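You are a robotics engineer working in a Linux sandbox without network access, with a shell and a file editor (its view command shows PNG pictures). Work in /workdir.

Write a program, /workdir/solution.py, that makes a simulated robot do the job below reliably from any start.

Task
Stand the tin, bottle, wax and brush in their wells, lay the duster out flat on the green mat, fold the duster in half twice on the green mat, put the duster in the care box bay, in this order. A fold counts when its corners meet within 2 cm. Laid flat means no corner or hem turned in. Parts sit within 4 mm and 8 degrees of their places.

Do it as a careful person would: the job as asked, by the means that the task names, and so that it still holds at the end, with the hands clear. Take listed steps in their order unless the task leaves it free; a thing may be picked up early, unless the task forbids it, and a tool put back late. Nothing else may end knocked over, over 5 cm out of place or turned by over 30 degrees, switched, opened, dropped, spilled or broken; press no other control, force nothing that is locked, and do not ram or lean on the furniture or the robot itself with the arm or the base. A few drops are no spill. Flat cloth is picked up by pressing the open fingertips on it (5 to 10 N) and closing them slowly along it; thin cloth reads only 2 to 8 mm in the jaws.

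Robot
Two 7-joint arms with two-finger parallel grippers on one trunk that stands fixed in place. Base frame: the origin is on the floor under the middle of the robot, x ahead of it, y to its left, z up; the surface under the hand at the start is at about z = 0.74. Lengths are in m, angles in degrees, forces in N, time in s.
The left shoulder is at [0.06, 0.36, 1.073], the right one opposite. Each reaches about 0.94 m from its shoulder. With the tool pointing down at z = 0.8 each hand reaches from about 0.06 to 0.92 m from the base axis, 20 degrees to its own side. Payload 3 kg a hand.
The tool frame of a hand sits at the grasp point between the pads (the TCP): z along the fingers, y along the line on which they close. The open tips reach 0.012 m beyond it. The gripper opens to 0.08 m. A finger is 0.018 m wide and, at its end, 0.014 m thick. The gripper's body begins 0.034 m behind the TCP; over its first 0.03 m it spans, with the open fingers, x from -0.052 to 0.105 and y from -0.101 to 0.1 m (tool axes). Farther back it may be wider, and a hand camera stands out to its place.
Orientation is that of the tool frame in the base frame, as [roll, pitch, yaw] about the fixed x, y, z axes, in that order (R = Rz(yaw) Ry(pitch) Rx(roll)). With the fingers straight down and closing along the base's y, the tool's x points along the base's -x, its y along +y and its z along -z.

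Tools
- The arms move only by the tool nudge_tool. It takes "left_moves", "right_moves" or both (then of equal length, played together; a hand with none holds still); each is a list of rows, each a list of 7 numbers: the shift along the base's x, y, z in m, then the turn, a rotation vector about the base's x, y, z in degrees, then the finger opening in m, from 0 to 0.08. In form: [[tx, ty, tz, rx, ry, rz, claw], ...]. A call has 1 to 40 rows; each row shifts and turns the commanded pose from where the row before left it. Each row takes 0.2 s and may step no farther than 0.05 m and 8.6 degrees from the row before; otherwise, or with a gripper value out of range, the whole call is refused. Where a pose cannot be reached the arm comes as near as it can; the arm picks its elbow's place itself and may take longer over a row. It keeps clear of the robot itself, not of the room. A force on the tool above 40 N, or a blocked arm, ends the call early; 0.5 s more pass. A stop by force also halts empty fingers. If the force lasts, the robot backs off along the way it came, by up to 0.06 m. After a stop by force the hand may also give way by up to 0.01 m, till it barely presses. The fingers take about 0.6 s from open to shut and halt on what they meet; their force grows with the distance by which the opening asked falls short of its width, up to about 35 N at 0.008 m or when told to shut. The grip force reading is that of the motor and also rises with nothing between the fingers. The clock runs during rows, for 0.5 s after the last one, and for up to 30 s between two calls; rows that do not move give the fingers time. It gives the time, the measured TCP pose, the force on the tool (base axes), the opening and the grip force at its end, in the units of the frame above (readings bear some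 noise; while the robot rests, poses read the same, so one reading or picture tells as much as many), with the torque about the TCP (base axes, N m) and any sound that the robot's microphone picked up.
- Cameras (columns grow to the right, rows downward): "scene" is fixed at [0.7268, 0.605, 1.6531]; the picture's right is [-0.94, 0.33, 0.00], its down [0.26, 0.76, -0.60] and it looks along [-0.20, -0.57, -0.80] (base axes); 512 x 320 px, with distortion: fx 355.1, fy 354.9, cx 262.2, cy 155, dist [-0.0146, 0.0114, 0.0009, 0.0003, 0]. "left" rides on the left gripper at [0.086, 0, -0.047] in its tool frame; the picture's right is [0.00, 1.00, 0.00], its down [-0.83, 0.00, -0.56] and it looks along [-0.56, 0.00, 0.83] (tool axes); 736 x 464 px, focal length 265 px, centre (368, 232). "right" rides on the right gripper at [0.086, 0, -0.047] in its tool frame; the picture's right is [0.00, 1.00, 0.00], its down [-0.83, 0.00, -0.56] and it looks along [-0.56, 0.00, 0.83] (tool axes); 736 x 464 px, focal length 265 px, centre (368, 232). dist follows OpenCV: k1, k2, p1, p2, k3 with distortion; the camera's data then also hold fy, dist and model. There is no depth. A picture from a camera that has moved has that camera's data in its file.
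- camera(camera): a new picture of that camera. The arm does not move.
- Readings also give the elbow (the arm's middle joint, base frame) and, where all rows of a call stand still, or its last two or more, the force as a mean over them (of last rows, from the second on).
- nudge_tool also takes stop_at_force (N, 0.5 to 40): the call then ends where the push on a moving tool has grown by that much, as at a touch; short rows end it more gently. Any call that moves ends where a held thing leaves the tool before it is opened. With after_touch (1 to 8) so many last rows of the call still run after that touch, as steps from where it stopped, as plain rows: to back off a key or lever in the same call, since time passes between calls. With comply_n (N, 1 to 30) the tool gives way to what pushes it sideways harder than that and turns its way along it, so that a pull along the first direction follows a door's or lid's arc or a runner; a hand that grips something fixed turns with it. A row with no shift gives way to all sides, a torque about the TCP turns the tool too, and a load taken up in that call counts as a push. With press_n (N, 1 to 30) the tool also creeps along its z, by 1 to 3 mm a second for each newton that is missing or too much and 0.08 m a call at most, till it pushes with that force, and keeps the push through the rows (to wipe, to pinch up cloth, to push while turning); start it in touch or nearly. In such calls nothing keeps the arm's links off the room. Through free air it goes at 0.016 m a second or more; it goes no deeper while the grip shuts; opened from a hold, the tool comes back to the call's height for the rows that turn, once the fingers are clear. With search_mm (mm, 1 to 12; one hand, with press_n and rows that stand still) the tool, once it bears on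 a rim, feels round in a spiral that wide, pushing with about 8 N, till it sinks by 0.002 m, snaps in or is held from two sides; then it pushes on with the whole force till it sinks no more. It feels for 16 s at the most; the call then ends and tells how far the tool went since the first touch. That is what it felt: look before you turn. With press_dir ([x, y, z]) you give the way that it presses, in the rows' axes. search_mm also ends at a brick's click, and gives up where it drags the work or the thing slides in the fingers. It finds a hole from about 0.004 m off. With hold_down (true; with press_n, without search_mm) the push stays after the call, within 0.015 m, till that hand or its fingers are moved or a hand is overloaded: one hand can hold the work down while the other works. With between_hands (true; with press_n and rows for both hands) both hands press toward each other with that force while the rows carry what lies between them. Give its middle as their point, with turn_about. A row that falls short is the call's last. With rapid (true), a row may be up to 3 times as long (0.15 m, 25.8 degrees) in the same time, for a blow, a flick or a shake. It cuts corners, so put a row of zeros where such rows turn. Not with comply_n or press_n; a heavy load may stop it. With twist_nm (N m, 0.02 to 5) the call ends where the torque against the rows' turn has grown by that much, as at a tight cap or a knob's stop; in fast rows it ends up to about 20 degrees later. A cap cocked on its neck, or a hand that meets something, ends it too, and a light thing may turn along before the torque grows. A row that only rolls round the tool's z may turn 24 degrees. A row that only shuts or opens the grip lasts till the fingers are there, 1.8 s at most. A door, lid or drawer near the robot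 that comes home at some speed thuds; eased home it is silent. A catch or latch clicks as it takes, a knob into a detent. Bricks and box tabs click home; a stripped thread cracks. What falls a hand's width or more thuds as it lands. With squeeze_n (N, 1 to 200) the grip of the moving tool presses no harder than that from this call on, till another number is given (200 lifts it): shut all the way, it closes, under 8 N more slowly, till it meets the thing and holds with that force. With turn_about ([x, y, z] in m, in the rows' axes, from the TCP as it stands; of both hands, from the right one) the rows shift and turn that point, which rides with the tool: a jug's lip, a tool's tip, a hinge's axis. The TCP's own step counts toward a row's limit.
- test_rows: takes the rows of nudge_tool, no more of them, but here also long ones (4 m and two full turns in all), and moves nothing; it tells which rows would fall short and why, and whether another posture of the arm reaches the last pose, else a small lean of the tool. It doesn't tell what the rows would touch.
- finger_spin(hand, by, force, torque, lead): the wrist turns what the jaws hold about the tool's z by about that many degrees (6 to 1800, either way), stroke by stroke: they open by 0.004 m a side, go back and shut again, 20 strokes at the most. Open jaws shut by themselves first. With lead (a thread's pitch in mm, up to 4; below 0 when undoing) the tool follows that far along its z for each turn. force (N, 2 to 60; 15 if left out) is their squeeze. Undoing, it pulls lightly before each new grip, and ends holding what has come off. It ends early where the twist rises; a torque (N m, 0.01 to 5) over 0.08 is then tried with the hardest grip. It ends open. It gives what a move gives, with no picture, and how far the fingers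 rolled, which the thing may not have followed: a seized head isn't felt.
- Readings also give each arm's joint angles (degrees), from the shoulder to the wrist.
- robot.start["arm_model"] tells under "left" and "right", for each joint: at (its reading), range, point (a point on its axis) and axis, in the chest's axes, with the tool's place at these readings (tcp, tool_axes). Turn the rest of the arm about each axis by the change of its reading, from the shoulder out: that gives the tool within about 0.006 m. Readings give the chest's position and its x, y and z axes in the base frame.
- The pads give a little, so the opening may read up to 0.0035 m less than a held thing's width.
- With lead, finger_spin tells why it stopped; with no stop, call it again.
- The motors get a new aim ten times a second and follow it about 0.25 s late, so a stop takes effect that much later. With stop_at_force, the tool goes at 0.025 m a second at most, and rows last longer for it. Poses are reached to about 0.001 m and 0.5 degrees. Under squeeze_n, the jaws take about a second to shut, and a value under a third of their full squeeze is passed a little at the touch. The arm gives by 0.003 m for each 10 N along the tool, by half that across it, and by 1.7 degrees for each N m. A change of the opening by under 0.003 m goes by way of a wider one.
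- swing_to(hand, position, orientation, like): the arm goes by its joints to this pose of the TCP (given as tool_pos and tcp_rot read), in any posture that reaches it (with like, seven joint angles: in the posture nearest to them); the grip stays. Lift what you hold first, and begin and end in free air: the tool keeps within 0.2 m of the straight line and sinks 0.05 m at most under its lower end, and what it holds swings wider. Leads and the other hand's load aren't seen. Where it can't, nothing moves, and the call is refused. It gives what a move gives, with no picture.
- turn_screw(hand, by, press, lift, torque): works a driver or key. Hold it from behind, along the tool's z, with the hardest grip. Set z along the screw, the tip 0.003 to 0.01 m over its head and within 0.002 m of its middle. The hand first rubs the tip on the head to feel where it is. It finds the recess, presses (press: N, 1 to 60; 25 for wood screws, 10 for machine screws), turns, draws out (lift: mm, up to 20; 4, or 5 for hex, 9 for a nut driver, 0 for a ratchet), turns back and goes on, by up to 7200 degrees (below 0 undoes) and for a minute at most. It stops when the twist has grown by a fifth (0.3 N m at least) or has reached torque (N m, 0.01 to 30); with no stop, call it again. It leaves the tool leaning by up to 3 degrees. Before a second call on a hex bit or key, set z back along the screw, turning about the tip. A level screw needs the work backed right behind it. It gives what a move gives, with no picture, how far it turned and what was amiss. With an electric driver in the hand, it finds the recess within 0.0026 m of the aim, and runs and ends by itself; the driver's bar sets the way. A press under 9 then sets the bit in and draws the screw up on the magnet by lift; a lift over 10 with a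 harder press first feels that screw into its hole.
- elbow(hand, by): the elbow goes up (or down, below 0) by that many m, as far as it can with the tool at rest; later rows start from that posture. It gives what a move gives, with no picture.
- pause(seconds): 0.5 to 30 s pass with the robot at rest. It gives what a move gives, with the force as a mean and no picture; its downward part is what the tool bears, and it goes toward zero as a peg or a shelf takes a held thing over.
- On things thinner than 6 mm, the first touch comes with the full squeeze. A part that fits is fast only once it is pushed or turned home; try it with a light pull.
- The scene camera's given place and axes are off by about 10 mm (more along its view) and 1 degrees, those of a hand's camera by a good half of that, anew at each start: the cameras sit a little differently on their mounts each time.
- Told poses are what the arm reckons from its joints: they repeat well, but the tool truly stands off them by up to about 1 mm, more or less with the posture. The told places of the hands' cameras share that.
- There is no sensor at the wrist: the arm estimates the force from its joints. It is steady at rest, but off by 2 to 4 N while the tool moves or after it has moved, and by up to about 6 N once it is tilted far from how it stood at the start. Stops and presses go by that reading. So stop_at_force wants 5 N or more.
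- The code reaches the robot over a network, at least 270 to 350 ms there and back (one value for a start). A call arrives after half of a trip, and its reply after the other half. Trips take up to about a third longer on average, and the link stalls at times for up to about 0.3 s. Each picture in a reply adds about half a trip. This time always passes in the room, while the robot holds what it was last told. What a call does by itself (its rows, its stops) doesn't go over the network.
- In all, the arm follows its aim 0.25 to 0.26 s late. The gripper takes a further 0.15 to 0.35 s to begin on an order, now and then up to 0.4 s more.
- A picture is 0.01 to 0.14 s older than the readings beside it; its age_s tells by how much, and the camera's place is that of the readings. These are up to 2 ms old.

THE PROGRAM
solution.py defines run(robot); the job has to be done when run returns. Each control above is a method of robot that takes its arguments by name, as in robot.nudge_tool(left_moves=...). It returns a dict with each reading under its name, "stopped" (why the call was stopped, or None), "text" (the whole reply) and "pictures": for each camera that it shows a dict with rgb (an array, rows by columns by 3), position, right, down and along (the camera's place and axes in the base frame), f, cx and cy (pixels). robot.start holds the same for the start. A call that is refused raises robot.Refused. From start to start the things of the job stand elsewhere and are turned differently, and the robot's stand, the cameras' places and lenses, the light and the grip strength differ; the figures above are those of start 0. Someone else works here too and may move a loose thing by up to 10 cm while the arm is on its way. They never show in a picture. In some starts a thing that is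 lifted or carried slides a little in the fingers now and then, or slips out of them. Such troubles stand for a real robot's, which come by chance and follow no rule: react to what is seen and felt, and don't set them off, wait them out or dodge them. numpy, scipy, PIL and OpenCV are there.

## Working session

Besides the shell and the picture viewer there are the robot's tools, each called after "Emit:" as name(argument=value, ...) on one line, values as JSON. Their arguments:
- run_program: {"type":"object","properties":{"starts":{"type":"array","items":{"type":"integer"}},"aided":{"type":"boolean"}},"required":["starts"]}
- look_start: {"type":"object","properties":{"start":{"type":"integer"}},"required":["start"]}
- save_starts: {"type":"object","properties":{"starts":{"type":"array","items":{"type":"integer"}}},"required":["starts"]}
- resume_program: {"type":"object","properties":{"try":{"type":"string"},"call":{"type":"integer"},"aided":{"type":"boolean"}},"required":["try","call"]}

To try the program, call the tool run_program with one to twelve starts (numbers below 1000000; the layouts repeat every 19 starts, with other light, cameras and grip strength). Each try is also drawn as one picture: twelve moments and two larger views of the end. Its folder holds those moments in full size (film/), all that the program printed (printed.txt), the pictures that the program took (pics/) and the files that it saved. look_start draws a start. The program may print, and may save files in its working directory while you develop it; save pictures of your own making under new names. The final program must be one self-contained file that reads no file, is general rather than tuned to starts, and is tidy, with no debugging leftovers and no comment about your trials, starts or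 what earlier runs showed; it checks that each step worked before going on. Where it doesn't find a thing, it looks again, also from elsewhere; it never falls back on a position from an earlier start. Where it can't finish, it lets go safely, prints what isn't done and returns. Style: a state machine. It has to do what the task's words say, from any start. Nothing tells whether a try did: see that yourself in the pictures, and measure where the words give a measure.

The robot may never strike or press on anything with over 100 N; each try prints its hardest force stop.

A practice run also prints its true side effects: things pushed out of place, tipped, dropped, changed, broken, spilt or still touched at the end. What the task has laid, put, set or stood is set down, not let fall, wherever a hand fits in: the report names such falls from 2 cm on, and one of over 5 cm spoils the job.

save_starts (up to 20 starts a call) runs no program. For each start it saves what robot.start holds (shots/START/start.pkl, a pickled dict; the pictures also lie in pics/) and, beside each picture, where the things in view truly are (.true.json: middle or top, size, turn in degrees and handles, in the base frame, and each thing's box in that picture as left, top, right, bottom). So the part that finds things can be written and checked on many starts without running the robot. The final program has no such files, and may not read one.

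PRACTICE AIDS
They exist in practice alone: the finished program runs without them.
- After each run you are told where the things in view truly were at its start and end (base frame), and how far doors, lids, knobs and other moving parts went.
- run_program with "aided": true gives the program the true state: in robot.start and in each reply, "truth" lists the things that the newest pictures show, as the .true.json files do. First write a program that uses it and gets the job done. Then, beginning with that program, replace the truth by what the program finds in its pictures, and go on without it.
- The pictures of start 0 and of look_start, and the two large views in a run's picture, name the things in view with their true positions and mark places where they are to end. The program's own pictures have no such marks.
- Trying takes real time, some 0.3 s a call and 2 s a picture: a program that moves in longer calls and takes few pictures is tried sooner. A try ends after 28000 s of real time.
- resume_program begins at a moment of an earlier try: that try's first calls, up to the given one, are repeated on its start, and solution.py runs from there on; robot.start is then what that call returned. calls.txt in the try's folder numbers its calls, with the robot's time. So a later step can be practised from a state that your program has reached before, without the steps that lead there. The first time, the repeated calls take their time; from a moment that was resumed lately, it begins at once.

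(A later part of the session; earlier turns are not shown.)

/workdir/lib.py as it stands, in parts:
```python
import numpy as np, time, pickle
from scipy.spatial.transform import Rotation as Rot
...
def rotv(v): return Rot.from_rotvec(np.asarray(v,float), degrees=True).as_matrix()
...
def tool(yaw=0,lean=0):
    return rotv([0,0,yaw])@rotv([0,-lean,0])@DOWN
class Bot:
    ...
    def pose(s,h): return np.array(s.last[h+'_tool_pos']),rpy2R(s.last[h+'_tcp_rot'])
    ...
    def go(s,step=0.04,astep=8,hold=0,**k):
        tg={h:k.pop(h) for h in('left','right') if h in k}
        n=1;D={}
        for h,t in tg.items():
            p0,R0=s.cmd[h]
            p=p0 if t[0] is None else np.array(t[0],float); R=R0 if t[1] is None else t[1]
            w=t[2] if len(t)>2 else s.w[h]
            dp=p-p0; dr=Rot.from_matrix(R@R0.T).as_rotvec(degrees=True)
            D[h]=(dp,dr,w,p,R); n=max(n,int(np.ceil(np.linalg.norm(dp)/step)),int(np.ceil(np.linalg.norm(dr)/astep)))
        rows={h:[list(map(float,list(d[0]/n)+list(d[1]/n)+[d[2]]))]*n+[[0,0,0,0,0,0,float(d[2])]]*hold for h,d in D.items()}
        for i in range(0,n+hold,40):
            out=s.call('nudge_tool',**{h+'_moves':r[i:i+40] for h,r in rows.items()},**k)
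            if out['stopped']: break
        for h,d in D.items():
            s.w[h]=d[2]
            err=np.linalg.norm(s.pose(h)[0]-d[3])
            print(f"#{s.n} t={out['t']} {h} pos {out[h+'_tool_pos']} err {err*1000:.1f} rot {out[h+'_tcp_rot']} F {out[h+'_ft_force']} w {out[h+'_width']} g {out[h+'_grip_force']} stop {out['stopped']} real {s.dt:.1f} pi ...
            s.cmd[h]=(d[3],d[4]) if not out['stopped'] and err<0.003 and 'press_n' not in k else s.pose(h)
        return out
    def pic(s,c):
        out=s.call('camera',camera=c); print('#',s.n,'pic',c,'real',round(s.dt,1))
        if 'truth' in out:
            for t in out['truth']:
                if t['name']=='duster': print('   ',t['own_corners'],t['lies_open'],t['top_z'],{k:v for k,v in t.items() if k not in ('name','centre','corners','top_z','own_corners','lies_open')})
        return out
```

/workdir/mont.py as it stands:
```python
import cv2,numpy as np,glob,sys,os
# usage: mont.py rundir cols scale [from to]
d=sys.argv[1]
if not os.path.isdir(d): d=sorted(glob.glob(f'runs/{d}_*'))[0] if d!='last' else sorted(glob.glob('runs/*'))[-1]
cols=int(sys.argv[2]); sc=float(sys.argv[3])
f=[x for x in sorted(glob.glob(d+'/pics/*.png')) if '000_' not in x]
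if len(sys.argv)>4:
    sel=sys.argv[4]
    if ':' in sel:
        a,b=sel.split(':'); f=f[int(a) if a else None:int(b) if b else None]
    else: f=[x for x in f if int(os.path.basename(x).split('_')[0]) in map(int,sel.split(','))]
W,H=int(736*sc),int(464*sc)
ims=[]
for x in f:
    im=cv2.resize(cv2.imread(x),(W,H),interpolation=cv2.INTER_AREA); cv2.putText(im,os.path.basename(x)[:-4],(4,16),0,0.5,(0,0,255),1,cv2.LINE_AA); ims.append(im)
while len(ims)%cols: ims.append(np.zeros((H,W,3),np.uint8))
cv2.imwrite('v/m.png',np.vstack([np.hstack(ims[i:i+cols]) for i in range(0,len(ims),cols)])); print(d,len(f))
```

Emit:
run_program(starts=[1,4,6], aided=true)

```text
start 1: the program ran to its end; ended at 36 s after 22 calls; force stops 2, the hardest at 44 N; side effects: care cloth is still touched; picture: runs/005_start1/film.png
truly, at the start (base frame, m): dubbin tin middle [0.475, 0.015, 0.754], turned 110.0 degrees; oil bottle middle [0.415, 0.154, 0.779], turned 110.0 degrees; wax block middle [0.477, 0.118, 0.757], turned 51.0 degrees; horsehair brush middle [0.538, 0.363, 0.757], turned -93.0 degrees; duster middle [0.644, -0.105, 0.757], its own corners [[0.561, -0.01, 0.742], [0.638, -0.084, 0.741], [0.776, -0.12, 0.741], [0.579, -0.137, 0.741]], 28% lying open; green mat top [0.628, -0.13, 0.74], turned -90.0 degrees; care box bay top [0.641, 0.195, 0.746], turned -90.0 degrees; wooden care box middle [0.678, 0.195, 0.753], turned -90.0 degrees; order box lid flap middle [0.648, 0.537, 0.741], turned to 0.0 degrees (shut 90.0, open 0.0); pocket panel middle [0.718, -0.445, 0.759], turned -90.0 degrees; flap panel middle [0.808, -0.445, 0.759], turned -90.0 degrees; order box right lid wing middle [0.539, 0.638, 0.741], turned to 0.0 degrees (shut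 90.0, open 0.0)
truly, at the end (base frame, m): dubbin tin middle [0.475, 0.015, 0.754], turned 110.0 degrees; oil bottle middle [0.415, 0.154, 0.779], turned 110.0 degrees; wax block middle [0.477, 0.118, 0.757], turned 51.0 degrees; horsehair brush middle [0.538, 0.363, 0.757], turned -93.0 degrees; duster middle [0.53, -0.026, 0.961], its own corners [[0.573, -0.058, 0.924], [0.553, -0.026, 1.143], [0.574, -0.005, 0.893], [0.501, 0.0, 0.767]], 15% lying open; green mat top [0.628, -0.13, 0.74], turned -90.0 degrees; care box bay top [0.641, 0.195, 0.746], turned -90.0 degrees
truly, parts that move: order box lid flap turns from 90 (shut) to 0 (open) degrees: 0 at the start, 0 to 0 on the way, 0 at the end; order box right lid wing turns from 90 (shut) to 0 (open) degrees: 0 at the start, 0 to 0 on the way, 0 at the end
.0829, 1.0538] err 1.2 rot [179.5, -79.7, -89.5] F [-3.2, 1.2, -1.6] w 0.0018 g 40.7 stop None real 5.4 pics []
# 11 pic left real 1.8
    [[0.451, -0.014, 1.123], [0.541, -0.065, 1.046], [0.597, -0.037, 1.084], [0.463, -0.064, 1.23]] 0.11 1.305 {}
#12 t=22.4 right pos [0.5193, -0.0511, 1.2802] err 1.3 rot [179.9, 0.0, -180.0] F [-2.1, -0.9, -0.5] w 0.0797 g 0.1 stop None real 8.4 pics []
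#13 t=26.4 left pos [0.5324, -0.0463, 1.1203] err 177.4 rot [176.6, -49.2, -87.1] F [1.0, 2.3, 0.5] w 0.0018 g 41.4 stop stopped in row 7 (left hand): the force on the tool passed its limit at 40 N (the readings are from after the stop) (hand on the other arm); the commanded pose is now the measured one real 14.6 pics []
#13 t=26.4 right pos [0.5117, -0.119, 1.2346] err 188.2 rot [159.0, -24.7, 159.5] F [-2.8, -1.8, -0.8] w 0.0796 g 0.1 stop stopped in row 7 (left hand): the force on the tool passed its limit at 40 N (the readings are from after the stop) (hand on the other arm); the commanded pose is now the measured one real 14.6 pics []
# 14 pic right real 2.1
    [[0.582, -0.021, 0.938], [0.532, -0.026, 1.122], [0.563, 0.011, 0.892], [0.49, -0.058, 0.769]] 0.16 1.144 {}
#15 t=29.8 left pos [0.5459, -0.0278, 1.1269] err 23.8 rot [-178.8, -33.4, -108.0] F [2.5, 5.6, -2.3] w 0.0018 g 40.5 stop stopped in row 6 (left hand): the force on the tool passed its limit at 44 N (the readings are from after the stop) (hand on the other arm); the commanded pose is now the measured one real 11.3 pics []
# 16 pic right real 3.1
    [[0.594, -0.009, 0.941], [0.551, -0.011, 1.135], [0.563, 0.026, 0.902], [0.491, -0.028, 0.774]] 0.16 1.153 {}
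#17 t=32.8 left pos [0.5447, -0.0295, 1.1265] err 2.1 rot [-175.9, -5.6, -166.0] F [-0.6, 1.5, -0.7] w 0.0018 g 41.5 stop None real 11.2 pics []
# 18 pic right real 2.4
    [[0.574, -0.057, 0.924], [0.553, -0.026, 1.143], [0.578, -0.002, 0.894], [0.494, -0.004, 0.767]] 0.16 1.151 {}
#19 t=34.2 left pos [0.5448, -0.0294, 1.1265] err 2.0 rot [-175.8, -5.6, -166.5] F [-0.4, 1.5, -1.1] w 0.0018 g 41.1 stop None real 4.3 pics []
# 20 pic right real 2.4
    [[0.572, -0.058, 0.924], [0.553, -0.026, 1.143], [0.572, -0.005, 0.893], [0.501, 0.002, 0.767]] 0.15 1.151 {}
#21 t=35.6 left pos [0.5448, -0.0294, 1.1265] err 2.0 rot [-175.8, -5.6, -166.5] F [-0.4, 1.5, -1.1] w 0.0018 g 41.2 stop None real 4.0 pics []
# 22 pic right real 3.0
    [[0.574, -0.059, 0.924], [0.553, -0.026, 1.143], [0.575, -0.005, 0.893], [0.5, 0.001, 0.767]] 0.15 1.151 {}
wall 09:40:50

start 4: the program ran to its end; ended at 33 s after 22 calls; force stops 1, the hardest at 46 N; side effects: care cloth is still touched; picture: runs/005_start4/film.png
truly, at the start (base frame, m): dubbin tin middle [0.39, 0.327, 0.754], turned -102.0 degrees; oil bottle middle [0.54, 0.419, 0.779], turned -92.0 degrees; wax block middle [0.44, 0.245, 0.757], turned 98.0 degrees; horsehair brush middle [0.589, 0.079, 0.757], turned -108.0 degrees; duster middle [0.55, -0.101, 0.761], its own corners [[0.49, -0.003, 0.741], [0.542, -0.099, 0.741], [0.671, -0.155, 0.748], [0.484, -0.101, 0.741]], 22% lying open; green mat top [0.578, -0.08, 0.74], turned -90.0 degrees; care box bay top [0.591, 0.245, 0.746], turned -90.0 degrees; wooden care box middle [0.628, 0.245, 0.753], turned -90.0 degrees; order box lid flap middle [0.598, 0.587, 0.741], turned to 0.0 degrees (shut 90.0, open 0.0); pocket panel middle [0.668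, -0.395, 0.759], turned -90.0 degrees; order box lid middle [0.598, 0.691, 0.741], turned to 0.0 degrees (shut 90.0, open 0.0); flap panel middle [0.758, -0.395, 0.759], turned -90.0 degrees; ring tab middle [0.863, -0.317, 0.759], turned -90.0 degrees; order box right lid wing middle [0.489, 0.688, 0.741], turned to 0.0 degrees (shut 90.0, open 0.0); order box left lid wing middle [0.707, 0.688, 0.741], turned to 0.0 degrees (shut 90.0, open 0.0)
truly, at the end (base frame, m): dubbin tin middle [0.39, 0.327, 0.754], turned -102.0 degrees; oil bottle middle [0.54, 0.419, 0.779], turned -92.0 degrees; wax block middle [0.44, 0.245, 0.757], turned 98.0 degrees; duster middle [0.504, -0.04, 0.945], its own corners [[0.547, -0.092, 0.916], [0.517, -0.061, 1.093], [0.559, -0.085, 0.852], [0.488, -0.024, 0.761]], 14% lying open; green mat top [0.578, -0.08, 0.74], turned -90.0 degrees; care box bay top [0.591, 0.245, 0.746], turned -90.0 degrees
truly, parts that move: order box lid flap turns from 90 (shut) to 0 (open) degrees: 0 at the start, 0 to 0 on the way, 0 at the end; order box lid turns from 90 (shut) to 0 (open) degrees: 0 at the start, 0 to 0 on the way, 0 at the end; order box right lid wing turns from 90 (shut) to 0 (open) degrees: 0 at the start, 0 to 0 on the way, 0 at the end; order box left lid wing turns from 90 (shut) to 0 (open) degrees: 0 at the start, 0 to 0 on the way, 0 at the end
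top None real 4.7 pics []
# 9 pic left real 2.0
    [[0.479, -0.018, 1.116], [0.53, -0.111, 1.07], [0.562, -0.001, 1.139], [0.47, -0.028, 1.233]] 0.12 1.299 {}
#10 t=18.1 left pos [0.535, -0.0784, 1.0733] err 1.1 rot [179.3, -80.0, -89.3] F [1.5, 0.6, 0.1] w 0.0018 g 22.7 stop None real 4.5 pics []
# 11 pic left real 1.9
    [[0.479, -0.018, 1.116], [0.531, -0.111, 1.07], [0.562, -0.001, 1.139], [0.471, -0.028, 1.233]] 0.12 1.299 {}
#12 t=20.2 right pos [0.5196, -0.0499, 1.2801] err 0.4 rot [-179.9, 0.1, 179.9] F [0.2, -0.4, 0.1] w 0.0799 g 0.0 stop None real 7.8 pics []
#13 t=24.3 left pos [0.5271, -0.0499, 1.1232] err 176.1 rot [174.6, -51.3, -85.8] F [1.7, -1.0, -4.2] w 0.0018 g 23.3 stop stopped in row 6 (left hand): the force on the tool passed its limit at 46 N (the readings are from after the stop) (hand on the other arm); the commanded pose is now the measured one real 12.6 pics []
#13 t=24.3 right pos [0.5124, -0.1108, 1.2472] err 203.0 rot [158.9, -21.9, 162.5] F [-2.4, -4.0, 4.2] w 0.0797 g 0.0 stop stopped in row 6 (left hand): the force on the tool passed its limit at 46 N (the readings are from after the stop) (hand on the other arm); the commanded pose is now the measured one real 12.6 pics []
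# 14 pic right real 2.2
    [[0.566, -0.052, 0.926], [0.538, -0.071, 1.105], [0.57, -0.039, 0.86], [0.492, -0.034, 0.772]] 0.15 1.14 {}
#15 t=26.9 left pos [0.5274, -0.0483, 1.1227] err 1.7 rot [-175.7, -21.7, -117.7] F [-0.4, -0.5, 0.1] w 0.0018 g 22.6 stop None real 8.2 pics []
# 16 pic right real 3.1
    [[0.565, -0.071, 0.915], [0.525, -0.064, 1.093], [0.573, -0.056, 0.852], [0.492, -0.02, 0.762]] 0.14 1.134 {}
#17 t=29.0 left pos [0.527, -0.0483, 1.123] err 1.6 rot [-175.7, -21.6, -144.0] F [0.6, 0.6, -0.2] w 0.0018 g 22.9 stop None real 6.0 pics []
# 18 pic right real 2.4
    [[0.552, -0.093, 0.918], [0.518, -0.061, 1.093], [0.567, -0.087, 0.854], [0.49, -0.018, 0.761]] 0.14 1.134 {}
#19 t=30.5 left pos [0.527, -0.0484, 1.1229] err 1.5 rot [-175.6, -21.6, -144.4] F [0.5, 1.0, 0.1] w 0.0018 g 23.4 stop None real 3.9 pics []
# 20 pic right real 2.3
    [[0.548, -0.085, 0.915], [0.517, -0.061, 1.093], [0.559, -0.074, 0.851], [0.489, -0.02, 0.761]] 0.15 1.134 {}
#21 t=32.2 left pos [0.527, -0.0484, 1.1229] err 1.5 rot [-175.6, -21.6, -144.4] F [0.3, 0.8, 0.1] w 0.0018 g 22.8 stop None real 3.8 pics []
# 22 pic right real 3.0
    [[0.546, -0.09, 0.916], [0.517, -0.061, 1.093], [0.559, -0.083, 0.852], [0.493, -0.02, 0.761]] 0.14 1.134 {}
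wall 09:40:36

start 6: the program ran to its end; ended at 31 s after 22 calls; force stops 1, the hardest at 43 N; side effects: care cloth is still touched; picture: runs/005_start6/film.png
truly, at the start (base frame, m): dubbin tin middle [0.369, 0.273, 0.754], turned 39.0 degrees; oil bottle middle [0.447, 0.363, 0.779], turned -109.0 degrees; wax block middle [0.354, -0.01, 0.757], turned 84.0 degrees; horsehair brush middle [0.398, 0.114, 0.757], turned -167.0 degrees; duster middle [0.55, -0.12, 0.76], its own corners [[0.522, -0.017, 0.741], [0.542, -0.124, 0.741], [0.656, -0.204, 0.755], [0.465, -0.116, 0.741]], 26% lying open; green mat top [0.528, -0.13, 0.74], turned -90.0 degrees; care box bay top [0.541, 0.195, 0.746], turned -90.0 degrees; wooden care box middle [0.578, 0.195, 0.753], turned -90.0 degrees; ring tab middle [0.813, -0.367, 0.759], turned -90.0 degrees; pocket panel middle [0.618, -0.445, 0.759], turned -90.0 degrees; flap panel middle [0.708, -0.445, 0.759], turned -90.0 degrees; panel rest middle [0.723, -0.445, 0.748], turned -90.0 degrees; cat badge middle [0.811, -0.445, 0.759], turned -90.0 degrees; order box lid flap middle [0.548, 0.538, 0.741], turned to 0.0 degrees (shut 90.0, open 0.0); ring tab middle [0.813, -0.523, 0.759], turned -90.0 degrees
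truly, at the end (base frame, m): dubbin tin middle [0.369, 0.273, 0.754], turned 39.0 degrees; oil bottle middle [0.447, 0.363, 0.779], turned -109.0 degrees; wax block middle [0.354, -0.01, 0.757], turned 84.0 degrees; horsehair brush middle [0.398, 0.114, 0.757], turned -167.0 degrees; duster middle [0.482, -0.116, 1.102], its own corners [[0.534, -0.105, 1.013], [0.503, -0.074, 1.103], [0.465, -0.142, 0.978], [0.462, -0.078, 1.183]], 10% lying open; green mat top [0.528, -0.13, 0.74], turned -90.0 degrees; care box bay top [0.541, 0.195, 0.746], turned -90.0 degrees
truly, parts that move: order box lid flap turns from 90 (shut) to 0 (open) degrees: 0 at the start, 0 to 0 on the way, 0 at the end
[1.9, -1.9, -1.0] w 0.0799 g 0.1 stop None real 4.8 pics []
# 9 pic left real 2.1
    [[0.531, -0.026, 1.107], [0.495, -0.119, 1.072], [0.574, -0.073, 1.099], [0.466, -0.027, 1.22]] 0.14 1.282 {}
#10 t=18.0 left pos [0.5085, -0.0971, 1.0746] err 1.2 rot [179.3, -80.1, -89.3] F [2.9, -2.8, -0.8] w 0.0017 g 27.8 stop None real 5.2 pics []
# 11 pic left real 2.0
    [[0.531, -0.026, 1.107], [0.508, -0.122, 1.08], [0.575, -0.071, 1.099], [0.466, -0.027, 1.219]] 0.14 1.282 {}
#12 t=20.7 right pos [0.5202, -0.0504, 1.2802] err 0.5 rot [180.0, 0.0, -179.9] F [-0.6, 0.1, -0.1] w 0.0799 g 0.0 stop None real 7.8 pics []
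#13 t=22.7 left pos [0.5072, -0.062, 1.1236] err 181.9 rot [178.8, -51.3, -89.7] F [3.5, -2.9, -0.5] w 0.0017 g 27.9 stop stopped in row 6 (left hand): the force on the tool passed its limit at 43 N (the readings are from after the stop); the commanded pose is now the measured one real 11.2 pics []
#13 t=22.7 right pos [0.5164, -0.1118, 1.2398] err 197.3 rot [160.3, -22.6, 160.0] F [-1.9, 0.4, -1.1] w 0.0799 g 0.0 stop stopped in row 6 (left hand): the force on the tool passed its limit at 43 N (the readings are from after the stop); the commanded pose is now the measured one real 11.2 pics []
# 14 pic right real 2.7
    [[0.531, -0.052, 1.061], [0.505, -0.087, 1.115], [0.518, -0.104, 1.022], [0.491, -0.054, 1.193]] 0.11 1.253 {}
#15 t=25.6 left pos [0.5086, -0.0597, 1.1213] err 3.5 rot [-175.5, -19.6, -119.9] F [3.1, 5.0, -2.8] w 0.0017 g 28.0 stop None real 11.2 pics []
# 16 pic right real 2.7
    [[0.548, -0.094, 1.034], [0.502, -0.074, 1.103], [0.464, -0.14, 0.978], [0.462, -0.078, 1.183]] 0.11 1.235 {}
#17 t=27.2 left pos [0.509, -0.0598, 1.1214] err 0.4 rot [-175.4, -19.5, -120.4] F [3.5, 6.6, -2.6] w 0.0017 g 27.5 stop None real 4.2 pics []
# 18 pic right real 2.3
    [[0.534, -0.104, 1.013], [0.503, -0.074, 1.103], [0.466, -0.143, 0.978], [0.462, -0.078, 1.183]] 0.1 1.234 {}
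#19 t=28.9 left pos [0.5089, -0.0598, 1.1214] err 0.3 rot [-175.4, -19.5, -120.4] F [3.6, 6.4, -2.6] w 0.0017 g 28.5 stop None real 4.1 pics []
# 20 pic right real 2.5
    [[0.533, -0.105, 1.012], [0.503, -0.074, 1.103], [0.464, -0.142, 0.978], [0.462, -0.078, 1.183]] 0.1 1.234 {}
#21 t=30.7 left pos [0.5089, -0.0598, 1.1213] err 0.3 rot [-175.4, -19.5, -120.4] F [3.5, 6.2, -2.5] w 0.0017 g 27.6 stop None real 4.7 pics []
# 22 pic right real 2.5
    [[0.533, -0.105, 1.013], [0.503, -0.074, 1.103], [0.464, -0.142, 0.978], [0.462, -0.078, 1.183]] 0.1 1.234 {}
wall 09:40:34
```

```bash
cd /workdir; grep wall runs/00[5-9]*/printed.txt
```

```text
runs/005_start1/printed.txt:wall 09:38:39
runs/005_start1/printed.txt:wall 09:40:50
runs/005_start4/printed.txt:wall 09:38:43
runs/005_start4/printed.txt:wall 09:40:36
runs/005_start6/printed.txt:wall 09:38:39
runs/005_start6/printed.txt:wall 09:40:34
```

```bash
cd /workdir; python3 mont.py runs/005_start1 3 0.7
```

```text
runs/005_start1 9
```

View /workdir/v/m.png

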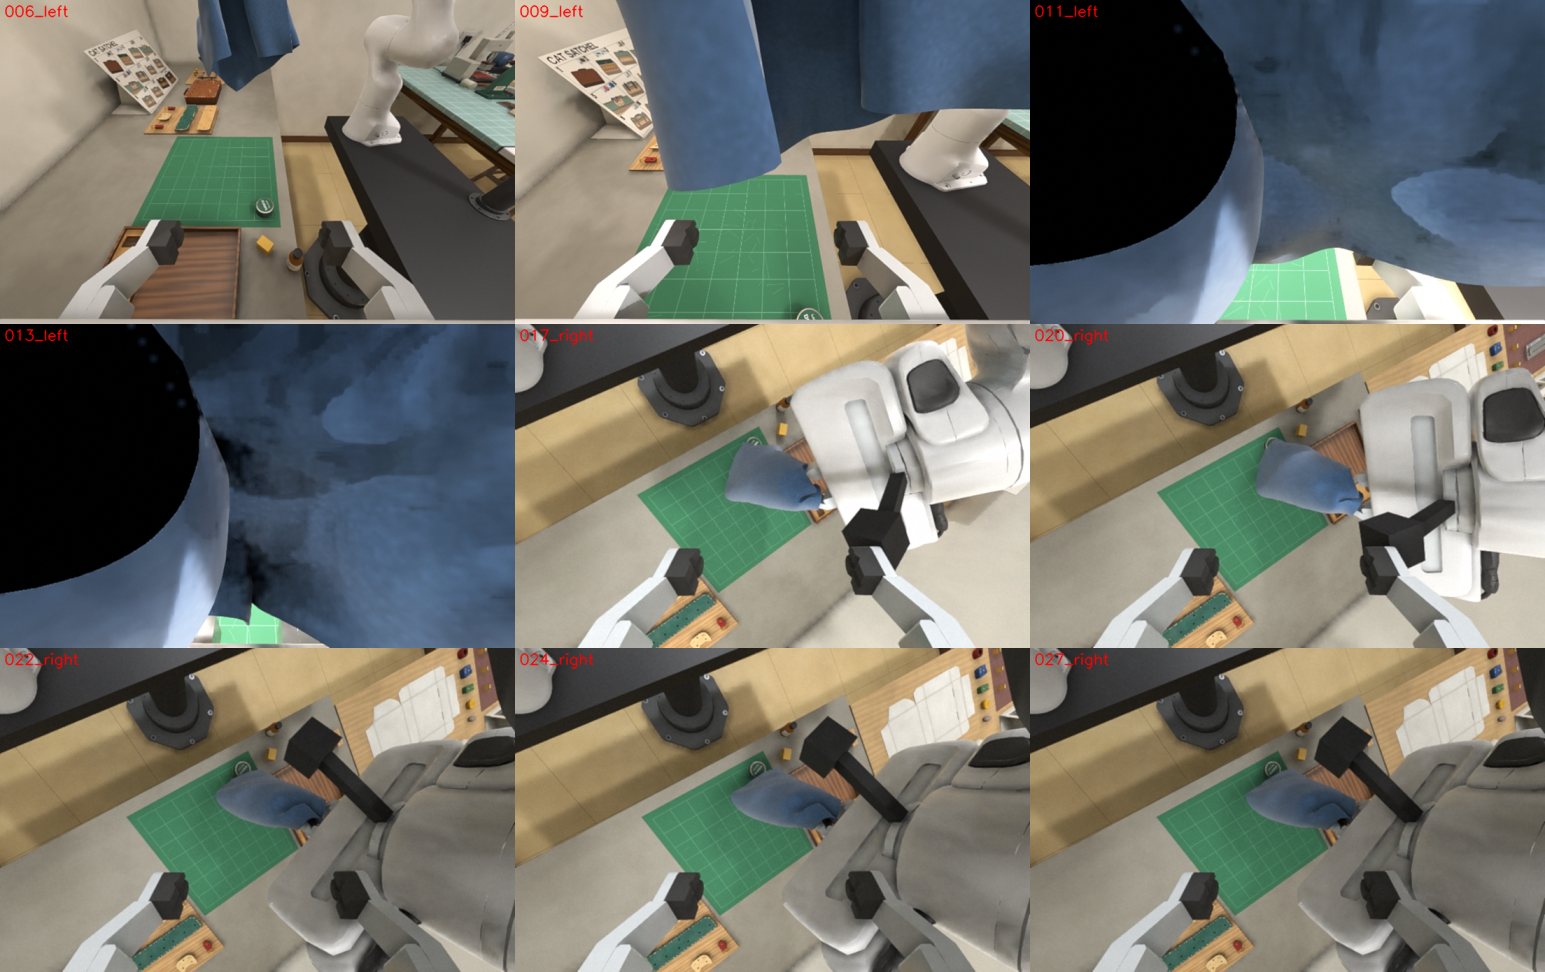

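```bash
cd /workdir
python3 - <<'EOF'
import re
s=open('/workdir/lib.py').read()
s=s.replace("import numpy as np, time, pickle","import numpy as np, time, pickle, os\ndef print(*a):\n    with open('log.txt','a') as f: f.write(' '.join(map(str,a))+'\\n')\ndef duster(o): return [t for t in o['truth'] if t['name']=='duster'][0]\ndef thing(o,n): return [t for t in o['truth'] if t['name']==n][0]")
s=s.replace("""real {s.dt:.1f} pics {list(out.get('pictures',{}))}")""","""q {out[h+'_joint angles']}")""")
open('/workdir/lib.py','w').write(s)
EOF
cat > solution.py <<'EOF'
import sys; sys.path.insert(0,"/workdir")
from lib import *
def probe(b):
    b.go(right=([0.45,-0.42,1.05],tool(0,0)))
    for n in ['oil bottle','wax block','horsehair brush','dubbin tin']:
        c=np.array(thing(b.r.start,n)['centre'])
        b.go(left=(c+[0.01,0,0.075],tool(0,0))); b.pic('left')
    b.go(left=([0.5,0.15,1.0],tool(0,0)))
    b.go(left=(None,tool(-90,0),0.03)); b.go(left=(None,tool(-179,0)))
    b.go(right=([0.45,-0.1,1.04],tool(90,56))); b.pic('right')
    b.go(left=(None,tool(-90,0))); b.pic('right'); b.go(left=(None,tool(-179,0)))
    b.go(right=([0.45,-0.42,1.05],tool(0,0)))
    for l in (0,30,45,55,65):
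        R=rotv([0,0,-40])@rotv([0,-l,0])@tool(-180,0)
        b.go(left=([0.58,-0.16,0.79],R))
        b.go(left=([0.58,-0.16,0.735],R),stop_at_force=6); print('LEAN x',l,b.pose('left')[0])
        b.go(left=([0.58,-0.16,0.80],R))
    for l in (25,40):
        R=rotv([0,0,-40])@rotv([0,-l,0])@tool(-90,0)
        b.go(left=([0.58,-0.16,0.81],R))
        b.go(left=([0.58,-0.16,0.735],R),stop_at_force=6); print('LEAN y',l,b.pose('left')[0])
        b.go(left=([0.58,-0.16,0.81],R))
    for l in (15,30):
        R=rotv([0,0,-40])@rotv([0,-l,0])@tool(0,0)
        b.go(left=([0.58,-0.16,0.81],R))
        b.go(left=([0.58,-0.16,0.735],R),stop_at_force=6); print('LEAN cam',l,b.pose('left')[0])
        b.go(left=([0.58,-0.16,0.81],R))
def cloth(b):
    d=duster(b.r.start); c=np.array(d['centre']); F=dict(step=0.05,astep=8.5)
    b.go(right=([c[0],c[1]-0.02,0.86],tool(0,0),0.05),left=([0.42,0.13,1.08],tool(-60,56),0.08),**F)
    b.go(right=([c[0],c[1]-0.02,0.762],None,0.05),step=0.05)
    b.go(right=(None,None,0.0))
    b.go(right=([0.55,-0.10,1.30],tool(60,0)),**F)
    o=b.pic('left'); oc=np.array(duster(o)['own_corners']); k=oc[:,2].argmin(); p=oc[k]+[0,0,0.015]
    R=tool(-60,100)
    b.go(left=(p-0.04*R[:,2]-[0,0,0.04],R,0.08),**F)
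    o=b.pic('left'); oc=np.array(duster(o)['own_corners']); p=oc[k]+[0,0,0.015]
    b.go(left=(p,None,0.08))
    b.pic('left')
    b.go(left=(None,None,0.0))
    b.go(right=([0.55,-0.18,1.17],tool(70,30)),left=([0.55,-0.03,1.17],tool(-70,30)),**F)
    b.go(right=(None,None,0.08))
    b.go(right=([0.44,-0.31,1.08],tool(60,56)),**F)
    b.go(left=([0.55,-0.10,1.30],tool(60,0)),**F)
    b.pic('right')
    for y in (15,-30,-75,-120,-165):
        b.go(left=(None,tool(y,0)),hold=2)
        b.pic('right')
def run(robot):
    b=Bot(robot); print(os.getcwd())
    if abs(robot.start['left_tool_pos'][0]-0.457)<2e-4: probe(b)
    else: cloth(b)
EOF
```

```text
(no output)
```

Emit:
run_program(starts=[0,1,4,6,9,12], aided=true)

```text
start 0: the program ran to its end; ended at 86 s after 45 calls; force stops 1, the hardest at 40 N; side effects: none; picture: runs/006_start0/film.png
truly, at the start (base frame, m): dubbin tin middle [0.516, -0.058, 0.754], turned -47.0 degrees; oil bottle middle [0.491, 0.395, 0.779], turned 116.0 degrees; wax block middle [0.525, 0.259, 0.757], turned 28.0 degrees; horsehair brush middle [0.511, 0.152, 0.757], turned -6.0 degrees; duster middle [0.75, -0.063, 0.759], its own corners [[0.72, 0.035, 0.741], [0.735, -0.064, 0.741], [0.814, -0.114, 0.755], [0.663, -0.088, 0.741]], 23% lying open; green mat top [0.678, -0.08, 0.74], turned -90.0 degrees; care box bay top [0.691, 0.245, 0.746], turned -90.0 degrees; wooden care box middle [0.728, 0.245, 0.753], turned -90.0 degrees; pocket panel middle [0.768, -0.395, 0.759], turned -90.0 degrees
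truly, at the end (base frame, m): dubbin tin middle [0.519, -0.053, 0.754], turned -48.0 degrees; oil bottle middle [0.491, 0.395, 0.779], turned 116.0 degrees; wax block middle [0.525, 0.259, 0.757], turned 28.0 degrees; horsehair brush middle [0.511, 0.152, 0.757], turned -6.0 degrees; duster middle [0.75, -0.063, 0.759], its own corners [[0.72, 0.035, 0.741], [0.735, -0.064, 0.741], [0.814, -0.114, 0.755], [0.663, -0.088, 0.741]], 23% lying open; green mat top [0.678, -0.08, 0.74], turned -90.0 degrees; care box bay top [0.691, 0.245, 0.746], turned -90.0 degrees; pocket panel middle [0.768, -0.395, 0.759], turned -90.0 degrees; flap panel middle [0.858, -0.395, 0.759], turned -90.0 degrees; panel rest middle [0.873, -0.395, 0.748], turned -90.0 degrees; ring tab middle [0.963, -0.317, 0.759], turned -90.0 degrees; wooden care box middle [0.728, 0.245, 0.753], turned -90.0 degrees; cat badge middle [0.961, -0.395, 0.759], turned -90.0 degrees
truly, parts that move: order box lid flap turns from 90 (shut) to 0 (open) degrees: 0 at the start, 0 to 0 on the way, 0 at the end; order box right lid wing turns from 90 (shut) to 0 (open) degrees: 0 at the start, 0 to 0 on the way, 0 at the end; order box lid turns from 90 (shut) to 0 (open) degrees: 0 at the start, 0 to 0 on the way, 0 at the end; order box left lid wing turns from 90 (shut) to 0 (open) degrees: 0 at the start, 0 to 0 on the way, 0 at the end

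start 1: the program ran to its end; ended at 44 s after 25 calls; force stops 0; side effects: none; picture: runs/006_start1/film.png
truly, at the start (base frame, m): dubbin tin middle [0.475, 0.015, 0.754], turned 110.0 degrees; oil bottle middle [0.415, 0.154, 0.779], turned 110.0 degrees; wax block middle [0.477, 0.118, 0.757], turned 51.0 degrees; horsehair brush middle [0.538, 0.363, 0.757], turned -93.0 degrees; duster middle [0.644, -0.105, 0.757], its own corners [[0.561, -0.01, 0.742], [0.638, -0.084, 0.741], [0.776, -0.12, 0.741], [0.579, -0.137, 0.741]], 28% lying open; green mat top [0.628, -0.13, 0.74], turned -90.0 degrees; care box bay top [0.641, 0.195, 0.746], turned -90.0 degrees; wooden care box middle [0.678, 0.195, 0.753], turned -90.0 degrees; order box lid flap middle [0.648, 0.537, 0.741], turned to 0.0 degrees (shut 90.0, open 0.0); pocket panel middle [0.718, -0.445, 0.759], turned -90.0 degrees; flap panel middle [0.808, -0.445, 0.759], turned -90.0 degrees; order box right lid wing middle [0.539, 0.638, 0.741], turned to 0.0 degrees (shut 90.0, open 0.0)
truly, at the end (base frame, m): dubbin tin middle [0.475, 0.015, 0.754], turned 110.0 degrees; oil bottle middle [0.415, 0.154, 0.779], turned 110.0 degrees; wax block middle [0.477, 0.118, 0.757], turned 51.0 degrees; horsehair brush middle [0.538, 0.363, 0.757], turned -93.0 degrees; duster middle [0.577, -0.144, 0.757], its own corners [[0.457, -0.084, 0.741], [0.59, -0.137, 0.741], [0.608, -0.05, 0.741], [0.524, -0.224, 0.743]], 28% lying open; green mat top [0.628, -0.13, 0.74], turned -90.0 degrees; care box bay top [0.641, 0.195, 0.746], turned -90.0 degrees; pocket panel middle [0.718, -0.445, 0.759], turned -90.0 degrees
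truly, parts that move: order box lid flap turns from 90 (shut) to 0 (open) degrees: 0 at the start, 0 to 0 on the way, 0 at the end; order box right lid wing turns from 90 (shut) to 0 (open) degrees: 0 at the start, 0 to 0 on the way, 0 at the end

start 4: the program ran to its end; ended at 46 s after 25 calls; force stops 0; side effects: care cloth is still touched; picture: runs/006_start4/film.png
truly, at the start (base frame, m): dubbin tin middle [0.39, 0.327, 0.754], turned -102.0 degrees; oil bottle middle [0.54, 0.419, 0.779], turned -92.0 degrees; wax block middle [0.44, 0.245, 0.757], turned 98.0 degrees; horsehair brush middle [0.589, 0.079, 0.757], turned -108.0 degrees; duster middle [0.55, -0.101, 0.761], its own corners [[0.49, -0.003, 0.741], [0.542, -0.099, 0.741], [0.671, -0.155, 0.748], [0.484, -0.101, 0.741]], 22% lying open; green mat top [0.578, -0.08, 0.74], turned -90.0 degrees; care box bay top [0.591, 0.245, 0.746], turned -90.0 degrees; wooden care box middle [0.628, 0.245, 0.753], turned -90.0 degrees; order box lid flap middle [0.598, 0.587, 0.741], turned to 0.0 degrees (shut 90.0, open 0.0); pocket panel middle [0.668, -0.395, 0.759], turned -90.0 degrees; order box lid middle [0.598, 0.691, 0.741], turned to 0.0 degrees (shut 90.0, open 0.0); flap panel middle [0.758, -0.395, 0.759], turned -90.0 degrees; ring tab middle [0.863, -0.317, 0.759], turned -90.0 degrees; order box right lid wing middle [0.489, 0.688, 0.741], turned to 0.0 degrees (shut 90.0, open 0.0); order box left lid wing middle [0.707, 0.688, 0.741], turned to 0.0 degrees (shut 90.0, open 0.0)
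truly, at the end (base frame, m): dubbin tin middle [0.39, 0.327, 0.754], turned -102.0 degrees; oil bottle middle [0.54, 0.419, 0.779], turned -92.0 degrees; wax block middle [0.44, 0.245, 0.757], turned 98.0 degrees; horsehair brush middle [0.589, 0.079, 0.757], turned -108.0 degrees; duster middle [0.533, -0.099, 1.103], its own corners [[0.589, -0.121, 1.054], [0.555, -0.094, 1.301], [0.565, -0.061, 1.038], [0.498, -0.103, 0.908]], 15% lying open; green mat top [0.578, -0.08, 0.74], turned -90.0 degrees; care box bay top [0.591, 0.245, 0.746], turned -90.0 degrees; pocket panel middle [0.668, -0.395, 0.759], turned -90.0 degrees
truly, parts that move: order box lid flap turns from 90 (shut) to 0 (open) degrees: 0 at the start, 0 to 0 on the way, 0 at the end; order box lid turns from 90 (shut) to 0 (open) degrees: 0 at the start, 0 to 0 on the way, 0 at the end; order box right lid wing turns from 90 (shut) to 0 (open) degrees: 0 at the start, 0 to 0 on the way, 0 at the end; order box left lid wing turns from 90 (shut) to 0 (open) degrees: 0 at the start, 0 to 0 on the way, 0 at the end

start 6: the program ran to its end; ended at 46 s after 25 calls; force stops 0; side effects: care cloth is still touched; picture: runs/006_start6/film.png
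truly, at the start (base frame, m): dubbin tin middle [0.369, 0.273, 0.754], turned 39.0 degrees; oil bottle middle [0.447, 0.363, 0.779], turned -109.0 degrees; wax block middle [0.354, -0.01, 0.757], turned 84.0 degrees; horsehair brush middle [0.398, 0.114, 0.757], turned -167.0 degrees; duster middle [0.55, -0.12, 0.76], its own corners [[0.522, -0.017, 0.741], [0.542, -0.124, 0.741], [0.656, -0.204, 0.755], [0.465, -0.116, 0.741]], 26% lying open; green mat top [0.528, -0.13, 0.74], turned -90.0 degrees; care box bay top [0.541, 0.195, 0.746], turned -90.0 degrees; wooden care box middle [0.578, 0.195, 0.753], turned -90.0 degrees; ring tab middle [0.813, -0.367, 0.759], turned -90.0 degrees; pocket panel middle [0.618, -0.445, 0.759], turned -90.0 degrees; flap panel middle [0.708, -0.445, 0.759], turned -90.0 degrees; panel rest middle [0.723, -0.445, 0.748], turned -90.0 degrees; cat badge middle [0.811, -0.445, 0.759], turned -90.0 degrees; order box lid flap middle [0.548, 0.538, 0.741], turned to 0.0 degrees (shut 90.0, open 0.0); ring tab middle [0.813, -0.523, 0.759], turned -90.0 degrees
truly, at the end (base frame, m): dubbin tin middle [0.369, 0.273, 0.754], turned 39.0 degrees; oil bottle middle [0.447, 0.363, 0.779], turned -109.0 degrees; wax block middle [0.354, -0.01, 0.757], turned 84.0 degrees; horsehair brush middle [0.398, 0.114, 0.757], turned -167.0 degrees; duster middle [0.526, -0.101, 1.098], its own corners [[0.476, -0.122, 1.026], [0.551, -0.095, 1.301], [0.579, -0.136, 1.047], [0.522, -0.059, 0.907]], 14% lying open; green mat top [0.528, -0.13, 0.74], turned -90.0 degrees; care box bay top [0.541, 0.195, 0.746], turned -90.0 degrees; pocket panel middle [0.618, -0.445, 0.759], turned -90.0 degrees; flap panel middle [0.708, -0.445, 0.759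], turned -90.0 degrees
truly, parts that move: order box lid flap turns from 90 (shut) to 0 (open) degrees: 0 at the start, 0 to 0 on the way, 0 at the end

start 9: the program ran to its end; ended at 46 s after 25 calls; force stops 0; side effects: care cloth is still touched; picture: runs/006_start9/film.png
truly, at the start (base frame, m): dubbin tin middle [0.49, 0.147, 0.754], turned -65.0 degrees; oil bottle middle [0.472, 0.238, 0.779], turned -149.0 degrees; wax block middle [0.578, 0.203, 0.757], turned 14.0 degrees; horsehair brush middle [0.536, -0.051, 0.757], turned -78.0 degrees; duster middle [0.676, -0.336, 0.756], its own corners [[0.683, -0.201, 0.745], [0.684, -0.308, 0.741], [0.772, -0.44, 0.741], [0.565, -0.34, 0.741]], 33% lying open; green mat top [0.678, -0.28, 0.74], turned -90.0 degrees; care box bay top [0.691, 0.045, 0.746], turned -90.0 degrees; order box lid flap middle [0.698, 0.387, 0.741], turned to 0.0 degrees (shut 90.0, open 0.0); wooden care box middle [0.728, 0.045, 0.753], turned -90.0 degrees; order box right lid wing middle [0.589, 0.488, 0.741], turned to 0.0 degrees (shut 90.0, open 0.0); order box lid middle [0.698, 0.491, 0.741], turned to 0.0 degrees (shut 90.0, open 0.0)
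truly, at the end (base frame, m): dubbin tin middle [0.49, 0.147, 0.754], turned -65.0 degrees; oil bottle middle [0.472, 0.238, 0.779], turned -149.0 degrees; wax block middle [0.578, 0.203, 0.757], turned 14.0 degrees; horsehair brush middle [0.536, -0.051, 0.757], turned -78.0 degrees; duster middle [0.536, -0.107, 1.113], its own corners [[0.527, -0.17, 1.074], [0.56, -0.093, 1.296], [0.546, -0.111, 1.026], [0.515, -0.128, 0.922]], 15% lying open; green mat top [0.678, -0.28, 0.74], turned -90.0 degrees; care box bay top [0.691, 0.045, 0.746], turned -90.0 degrees
truly, parts that move: order box lid flap turns from 90 (shut) to 0 (open) degrees: 0 at the start, 0 to 0 on the way, 0 at the end; order box right lid wing turns from 90 (shut) to 0 (open) degrees: 0 at the start, 0 to 0 on the way, 0 at the end; order box lid turns from 90 (shut) to 0 (open) degrees: 0 at the start, 0 to 0 on the way, 0 at the end

start 12: the program ran to its end; ended at 43 s after 25 calls; force stops 0; side effects: care cloth is still touched; picture: runs/006_start12/film.png
truly, at the start (base frame, m): dubbin tin middle [0.479, 0.256, 0.754], turned -147.0 degrees; oil bottle middle [0.433, 0.134, 0.779], turned 16.0 degrees; wax block middle [0.491, 0.123, 0.757], turned 145.0 degrees; horsehair brush middle [0.565, -0.031, 0.757], turned -8.0 degrees; duster middle [0.646, -0.15, 0.76], its own corners [[0.632, -0.042, 0.741], [0.654, -0.131, 0.741], [0.739, -0.243, 0.747], [0.575, -0.117, 0.741]], 22% lying open; green mat top [0.628, -0.13, 0.74], turned -90.0 degrees; care box bay top [0.641, 0.195, 0.746], turned -90.0 degrees; wooden care box middle [0.678, 0.195, 0.753], turned -90.0 degrees; pocket panel middle [0.718, -0.445, 0.759], turned -90.0 degrees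; flap panel middle [0.808, -0.445, 0.759], turned -90.0 degrees; order box lid flap middle [0.648, 0.538, 0.741], turned to 0.0 degrees (shut 90.0, open 0.0); panel rest middle [0.823, -0.445, 0.748], turned -90.0 degrees; ring tab middle [0.913, -0.367, 0.759], turned -90.0 degrees; cat badge middle [0.911, -0.445, 0.759], turned -90.0 degrees; order box right lid wing middle [0.539, 0.638, 0.741], turned to 0.0 degrees (shut 90.0, open 0.0); order box lid middle [0.648, 0.641, 0.741], turned to 0.0 degrees (shut 90.0, open 0.0)
truly, at the end (base frame, m): dubbin tin middle [0.479, 0.256, 0.754], turned -147.0 degrees; oil bottle middle [0.433, 0.134, 0.779], turned 16.0 degrees; wax block middle [0.491, 0.123, 0.757], turned 145.0 degrees; horsehair brush middle [0.565, -0.031, 0.757], turned -8.0 degrees; duster middle [0.526, -0.101, 1.1], its own corners [[0.523, -0.081, 0.906], [0.503, -0.053, 1.045], [0.559, -0.093, 1.294], [0.58, -0.121, 1.033]], 10% lying open; green mat top [0.628, -0.13, 0.74], turned -90.0 degrees; care box bay top [0.641, 0.195, 0.746], turned -90.0 degrees; pocket panel middle [0.718, -0.445, 0.759], turned -90.0 degrees
truly, parts that move: order box lid flap turns from 90 (shut) to 0 (open) degrees: 0 at the start, 0 to 0 on the way, 0 at the end; order box right lid wing turns from 90 (shut) to 0 (open) degrees: 0 at the start, 0 to 0 on the way, 0 at the end; order box lid turns from 90 (shut) to 0 (open) degrees: 0 at the start, 0 to 0 on the way, 0 at the end
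```

```bash
cd /workdir; ls runs/006_start0; grep -e LEAN -e tmp -e workdir runs/006_start0/log.txt; cut -c1-200 runs/006_start1/log.txt
```

```text
calls.txt
film
film.png
log.txt
pics
printed.txt
solution.py
/workdir/runs/006_start0
LEAN x 0 [ 0.5795 -0.1603  0.7524]
LEAN x 30 [ 0.5798 -0.1604  0.7549]
LEAN x 45 [ 0.58   -0.16    0.7549]
LEAN x 55 [ 0.5808 -0.1614  0.7838]
LEAN x 65 [ 0.5819 -0.1617  0.78  ]
LEAN y 25 [ 0.5787 -0.1608  0.7637]
LEAN y 40 [ 0.5803 -0.1589  0.7728]
LEAN cam 15 [ 0.5798 -0.1616  0.7543]
LEAN cam 30 [ 0.5803 -0.1591  0.7551]
/workdir/runs/006_start1
#1 t=2.8 left pos [0.4197, 0.1301, 1.0803] err 0.4 rot [179.8, 56.0, 119.6] F [-1.9, 1.2, -0.3] w 0.0799 g 0.0 stop None q [73.7, -46.1, -42.8, 169.6, 29.6, -4.3, -64.1]
#1 t=2.8 right pos [0.6436, -0.1249, 0.8597] err 0.5 rot [-180.0, 0.0, -180.0] F [0.0, -0.1, -0.4] w 0.05 g 0.0 stop None q [15.9, 30.1, 6.4, 109.6, -5.0, 40.6, 25.2]
#2 t=4.1 right pos [0.6436, -0.1248, 0.7618] err 0.5 rot [-180.0, 0.0, -180.0] F [-2.3, 1.0, 1.4] w 0.05 g 0.0 stop None q [16.9, 41.8, 5.0, 107.1, -6.3, 31.4, 26.1]
#3 t=6.9 right pos [0.6435, -0.1248, 0.7622] err 0.6 rot [179.9, 0.1, -180.0] F [0.5, -0.2, 1.9] w 0.0038 g 41.3 stop None q [16.9, 41.7, 5.0, 107.2, -6.3, 31.2, 26.0]
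#4 t=10.0 right pos [0.5499, -0.1, 1.2993] err 0.7 rot [179.8, -0.1, -120.2] F [-1.1, -0.5, 0.3] w 0.0034 g 40.9 stop None q [11.8, 2.2, 16.6, 82.1, -0.5, 96.0, -31.5]
# 5 pic left real 2.4
    [[0.482, -0.127, 1.137], [0.591, -0.082, 1.071], [0.546, -0.047, 1.103], [0.534, -0.152, 1.248]] 0.1 1.322 {}
#6 t=14.2 left pos [0.5713, -0.046, 1.0394] err 1.9 rot [0.6, 80.1, -59.5] F [-1.4, 1.6, -1.4] w 0.0799 g 0.1 stop None q [29.3, 14.7, 1.8, 131.0, 149.2, 69.6, -163.5]
# 7 pic left real 3.8
    [[0.481, -0.126, 1.138], [0.591, -0.084, 1.071], [0.545, -0.05, 1.103], [0.533, -0.151, 1.248]] 0.1 1.323 {}
#8 t=15.9 left pos [0.5904, -0.0833, 1.0857] err 1.0 rot [0.4, 80.2, -59.7] F [-1.4, 0.9, -2.7] w 0.0799 g 0.1 stop None q [31.2, 14.4, 3.1, 122.9, 150.4, 61.3, -160.9]
# 9 pic left real 2.6
    [[0.482, -0.126, 1.138], [0.592, -0.087, 1.074], [0.547, -0.054, 1.103], [0.534, -0.152, 1.248]] 0.1 1.323 {}
#10 t=17.9 left pos [0.5904, -0.0834, 1.0862] err 0.9 rot [0.6, 80.1, -59.5] F [-1.6, 0.6, -2.0] w 0.0 g 27.8 stop None q [31.2, 14.3, 3.1, 123.0, 150.4, 61.3, -160.9]
#11 t=20.5 left pos [0.5495, -0.0284, 1.1706] err 1.8 rot [-179.8, 30.1, 110.3] F [-0.7, 1.2, 0.5] w 0.0 g 28.3 stop None q [31.3, -1.6, 4.1, 114.2, 24.1, 44.6, -48.3]
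#11 t=20.5 right pos [0.5496, -0.1796, 1.1701] err 0.6 rot [-179.9, 29.9, -109.9] F [0.4, -0.3, 0.3] w 0.0034 g 40.5 stop None q [9.9, -16.2, 3.3, 127.7, 31.6, 55.4, -72.2]
#12 t=22.2 right pos [0.5499, -0.1799, 1.17] err 0.1 rot [179.9, 30.0, -110.3] F [0.5, 0.3, 0.3] w 0.0799 g 0.0 stop None q [9.9, -16.3, 3.3, 127.7, 31.7, 55.3, -71.9]
#13 t=23.8 right pos [0.4395, -0.3094, 1.0792] err 1.1 rot [-179.8, 56.5, -120.2] F [0.0, -1.3, -1.3] w 0.0799 g 0.1 stop None q [10.2, -40.0, -18.0, 163.7, 60.8, 45.4, -107.4]
#14 t=28.1 left pos [0.5488, -0.0974, 1.2958] err 5.1 rot [-179.0, 0.6, -123.7] F [-1.1, 0.7, -0.7] w 0.0 g 28.6 stop None q [41.9, 39.2, 4.6, 26.1, -4.1, 113.9, 100.1]
# 15 pic right real 2.9
    [[0.457, -0.084, 0.741], [0.59, -0.137, 0.741], [0.608, -0.05, 0.741], [0.524, -0.224, 0.743]] 0.28 0.806 {}
#16 t=30.5 left pos [0.5474, -0.0965, 1.2936] err 2.8 rot [-179.6, 0.0, -154.6] F [0.5, 1.1, -2.1] w 0.0 g 28.6 stop None q [41.1, 41.1, 6.7, 23.0, -4.7, 115.7, 69.5]
# 17 pic right real 1.4
    [[0.457, -0.084, 0.741], [0.59, -0.137, 0.741], [0.608, -0.05, 0.741], [0.524, -0.224, 0.743]] 0.28 0.806 {}
#18 t=33.3 left pos [0.547, -0.0963, 1.2944] err 2.5 rot [-179.4, 0.1, 160.5] F [0.3, 1.1, 0.1] w 0.0 g 28.3 stop None q [40.3, 38.2, 7.4, 28.2, -4.4, 113.4, 24.9]
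# 19 pic right real 1.8
    [[0.457, -0.084, 0.741], [0.59, -0.137, 0.741], [0.608, -0.05, 0.741], [0.524, -0.224, 0.743]] 0.28 0.806 {}
#20 t=36.3 left pos [0.5468, -0.0952, 1.2933] err 3.9 rot [-179.4, 0.2, 115.4] F [0.9, 1.7, -0.5] w 0.0 g 28.4 stop None q [41.4, 37.5, 3.9, 29.3, -1.9, 113.1, -20.9]
# 21 pic right real 1.4
    [[0.457, -0.084, 0.741], [0.59, -0.137, 0.741], [0.608, -0.05, 0.741], [0.524, -0.224, 0.743]] 0.28 0.806 {}
#22 t=40.0 left pos [0.547, -0.096, 1.2936] err 0.9 rot [179.8, -0.3, 60.0] F [1.2, 0.9, -0.8] w 0.0 g 28.4 stop None q [42.8, 38.5, 1.3, 27.5, -1.2, 113.8, -76.7]
# 23 pic right real 1.8
    [[0.457, -0.084, 0.741], [0.59, -0.137, 0.741], [0.608, -0.05, 0.741], [0.524, -0.224, 0.743]] 0.28 0.806 {}
#24 t=43.0 left pos [0.5473, -0.096, 1.294] err 1.2 rot [179.8, -0.2, 15.0] F [1.1, 0.5, -0.5] w 0.0 g 28.8 stop None q [42.2, 37.7, 2.6, 29.0, -1.8, 113.0, -121.5]
# 25 pic right real 1.4
    [[0.457, -0.084, 0.741], [0.59, -0.137, 0.741], [0.608, -0.05, 0.741], [0.524, -0.224, 0.743]] 0.28 0.806 {}
```

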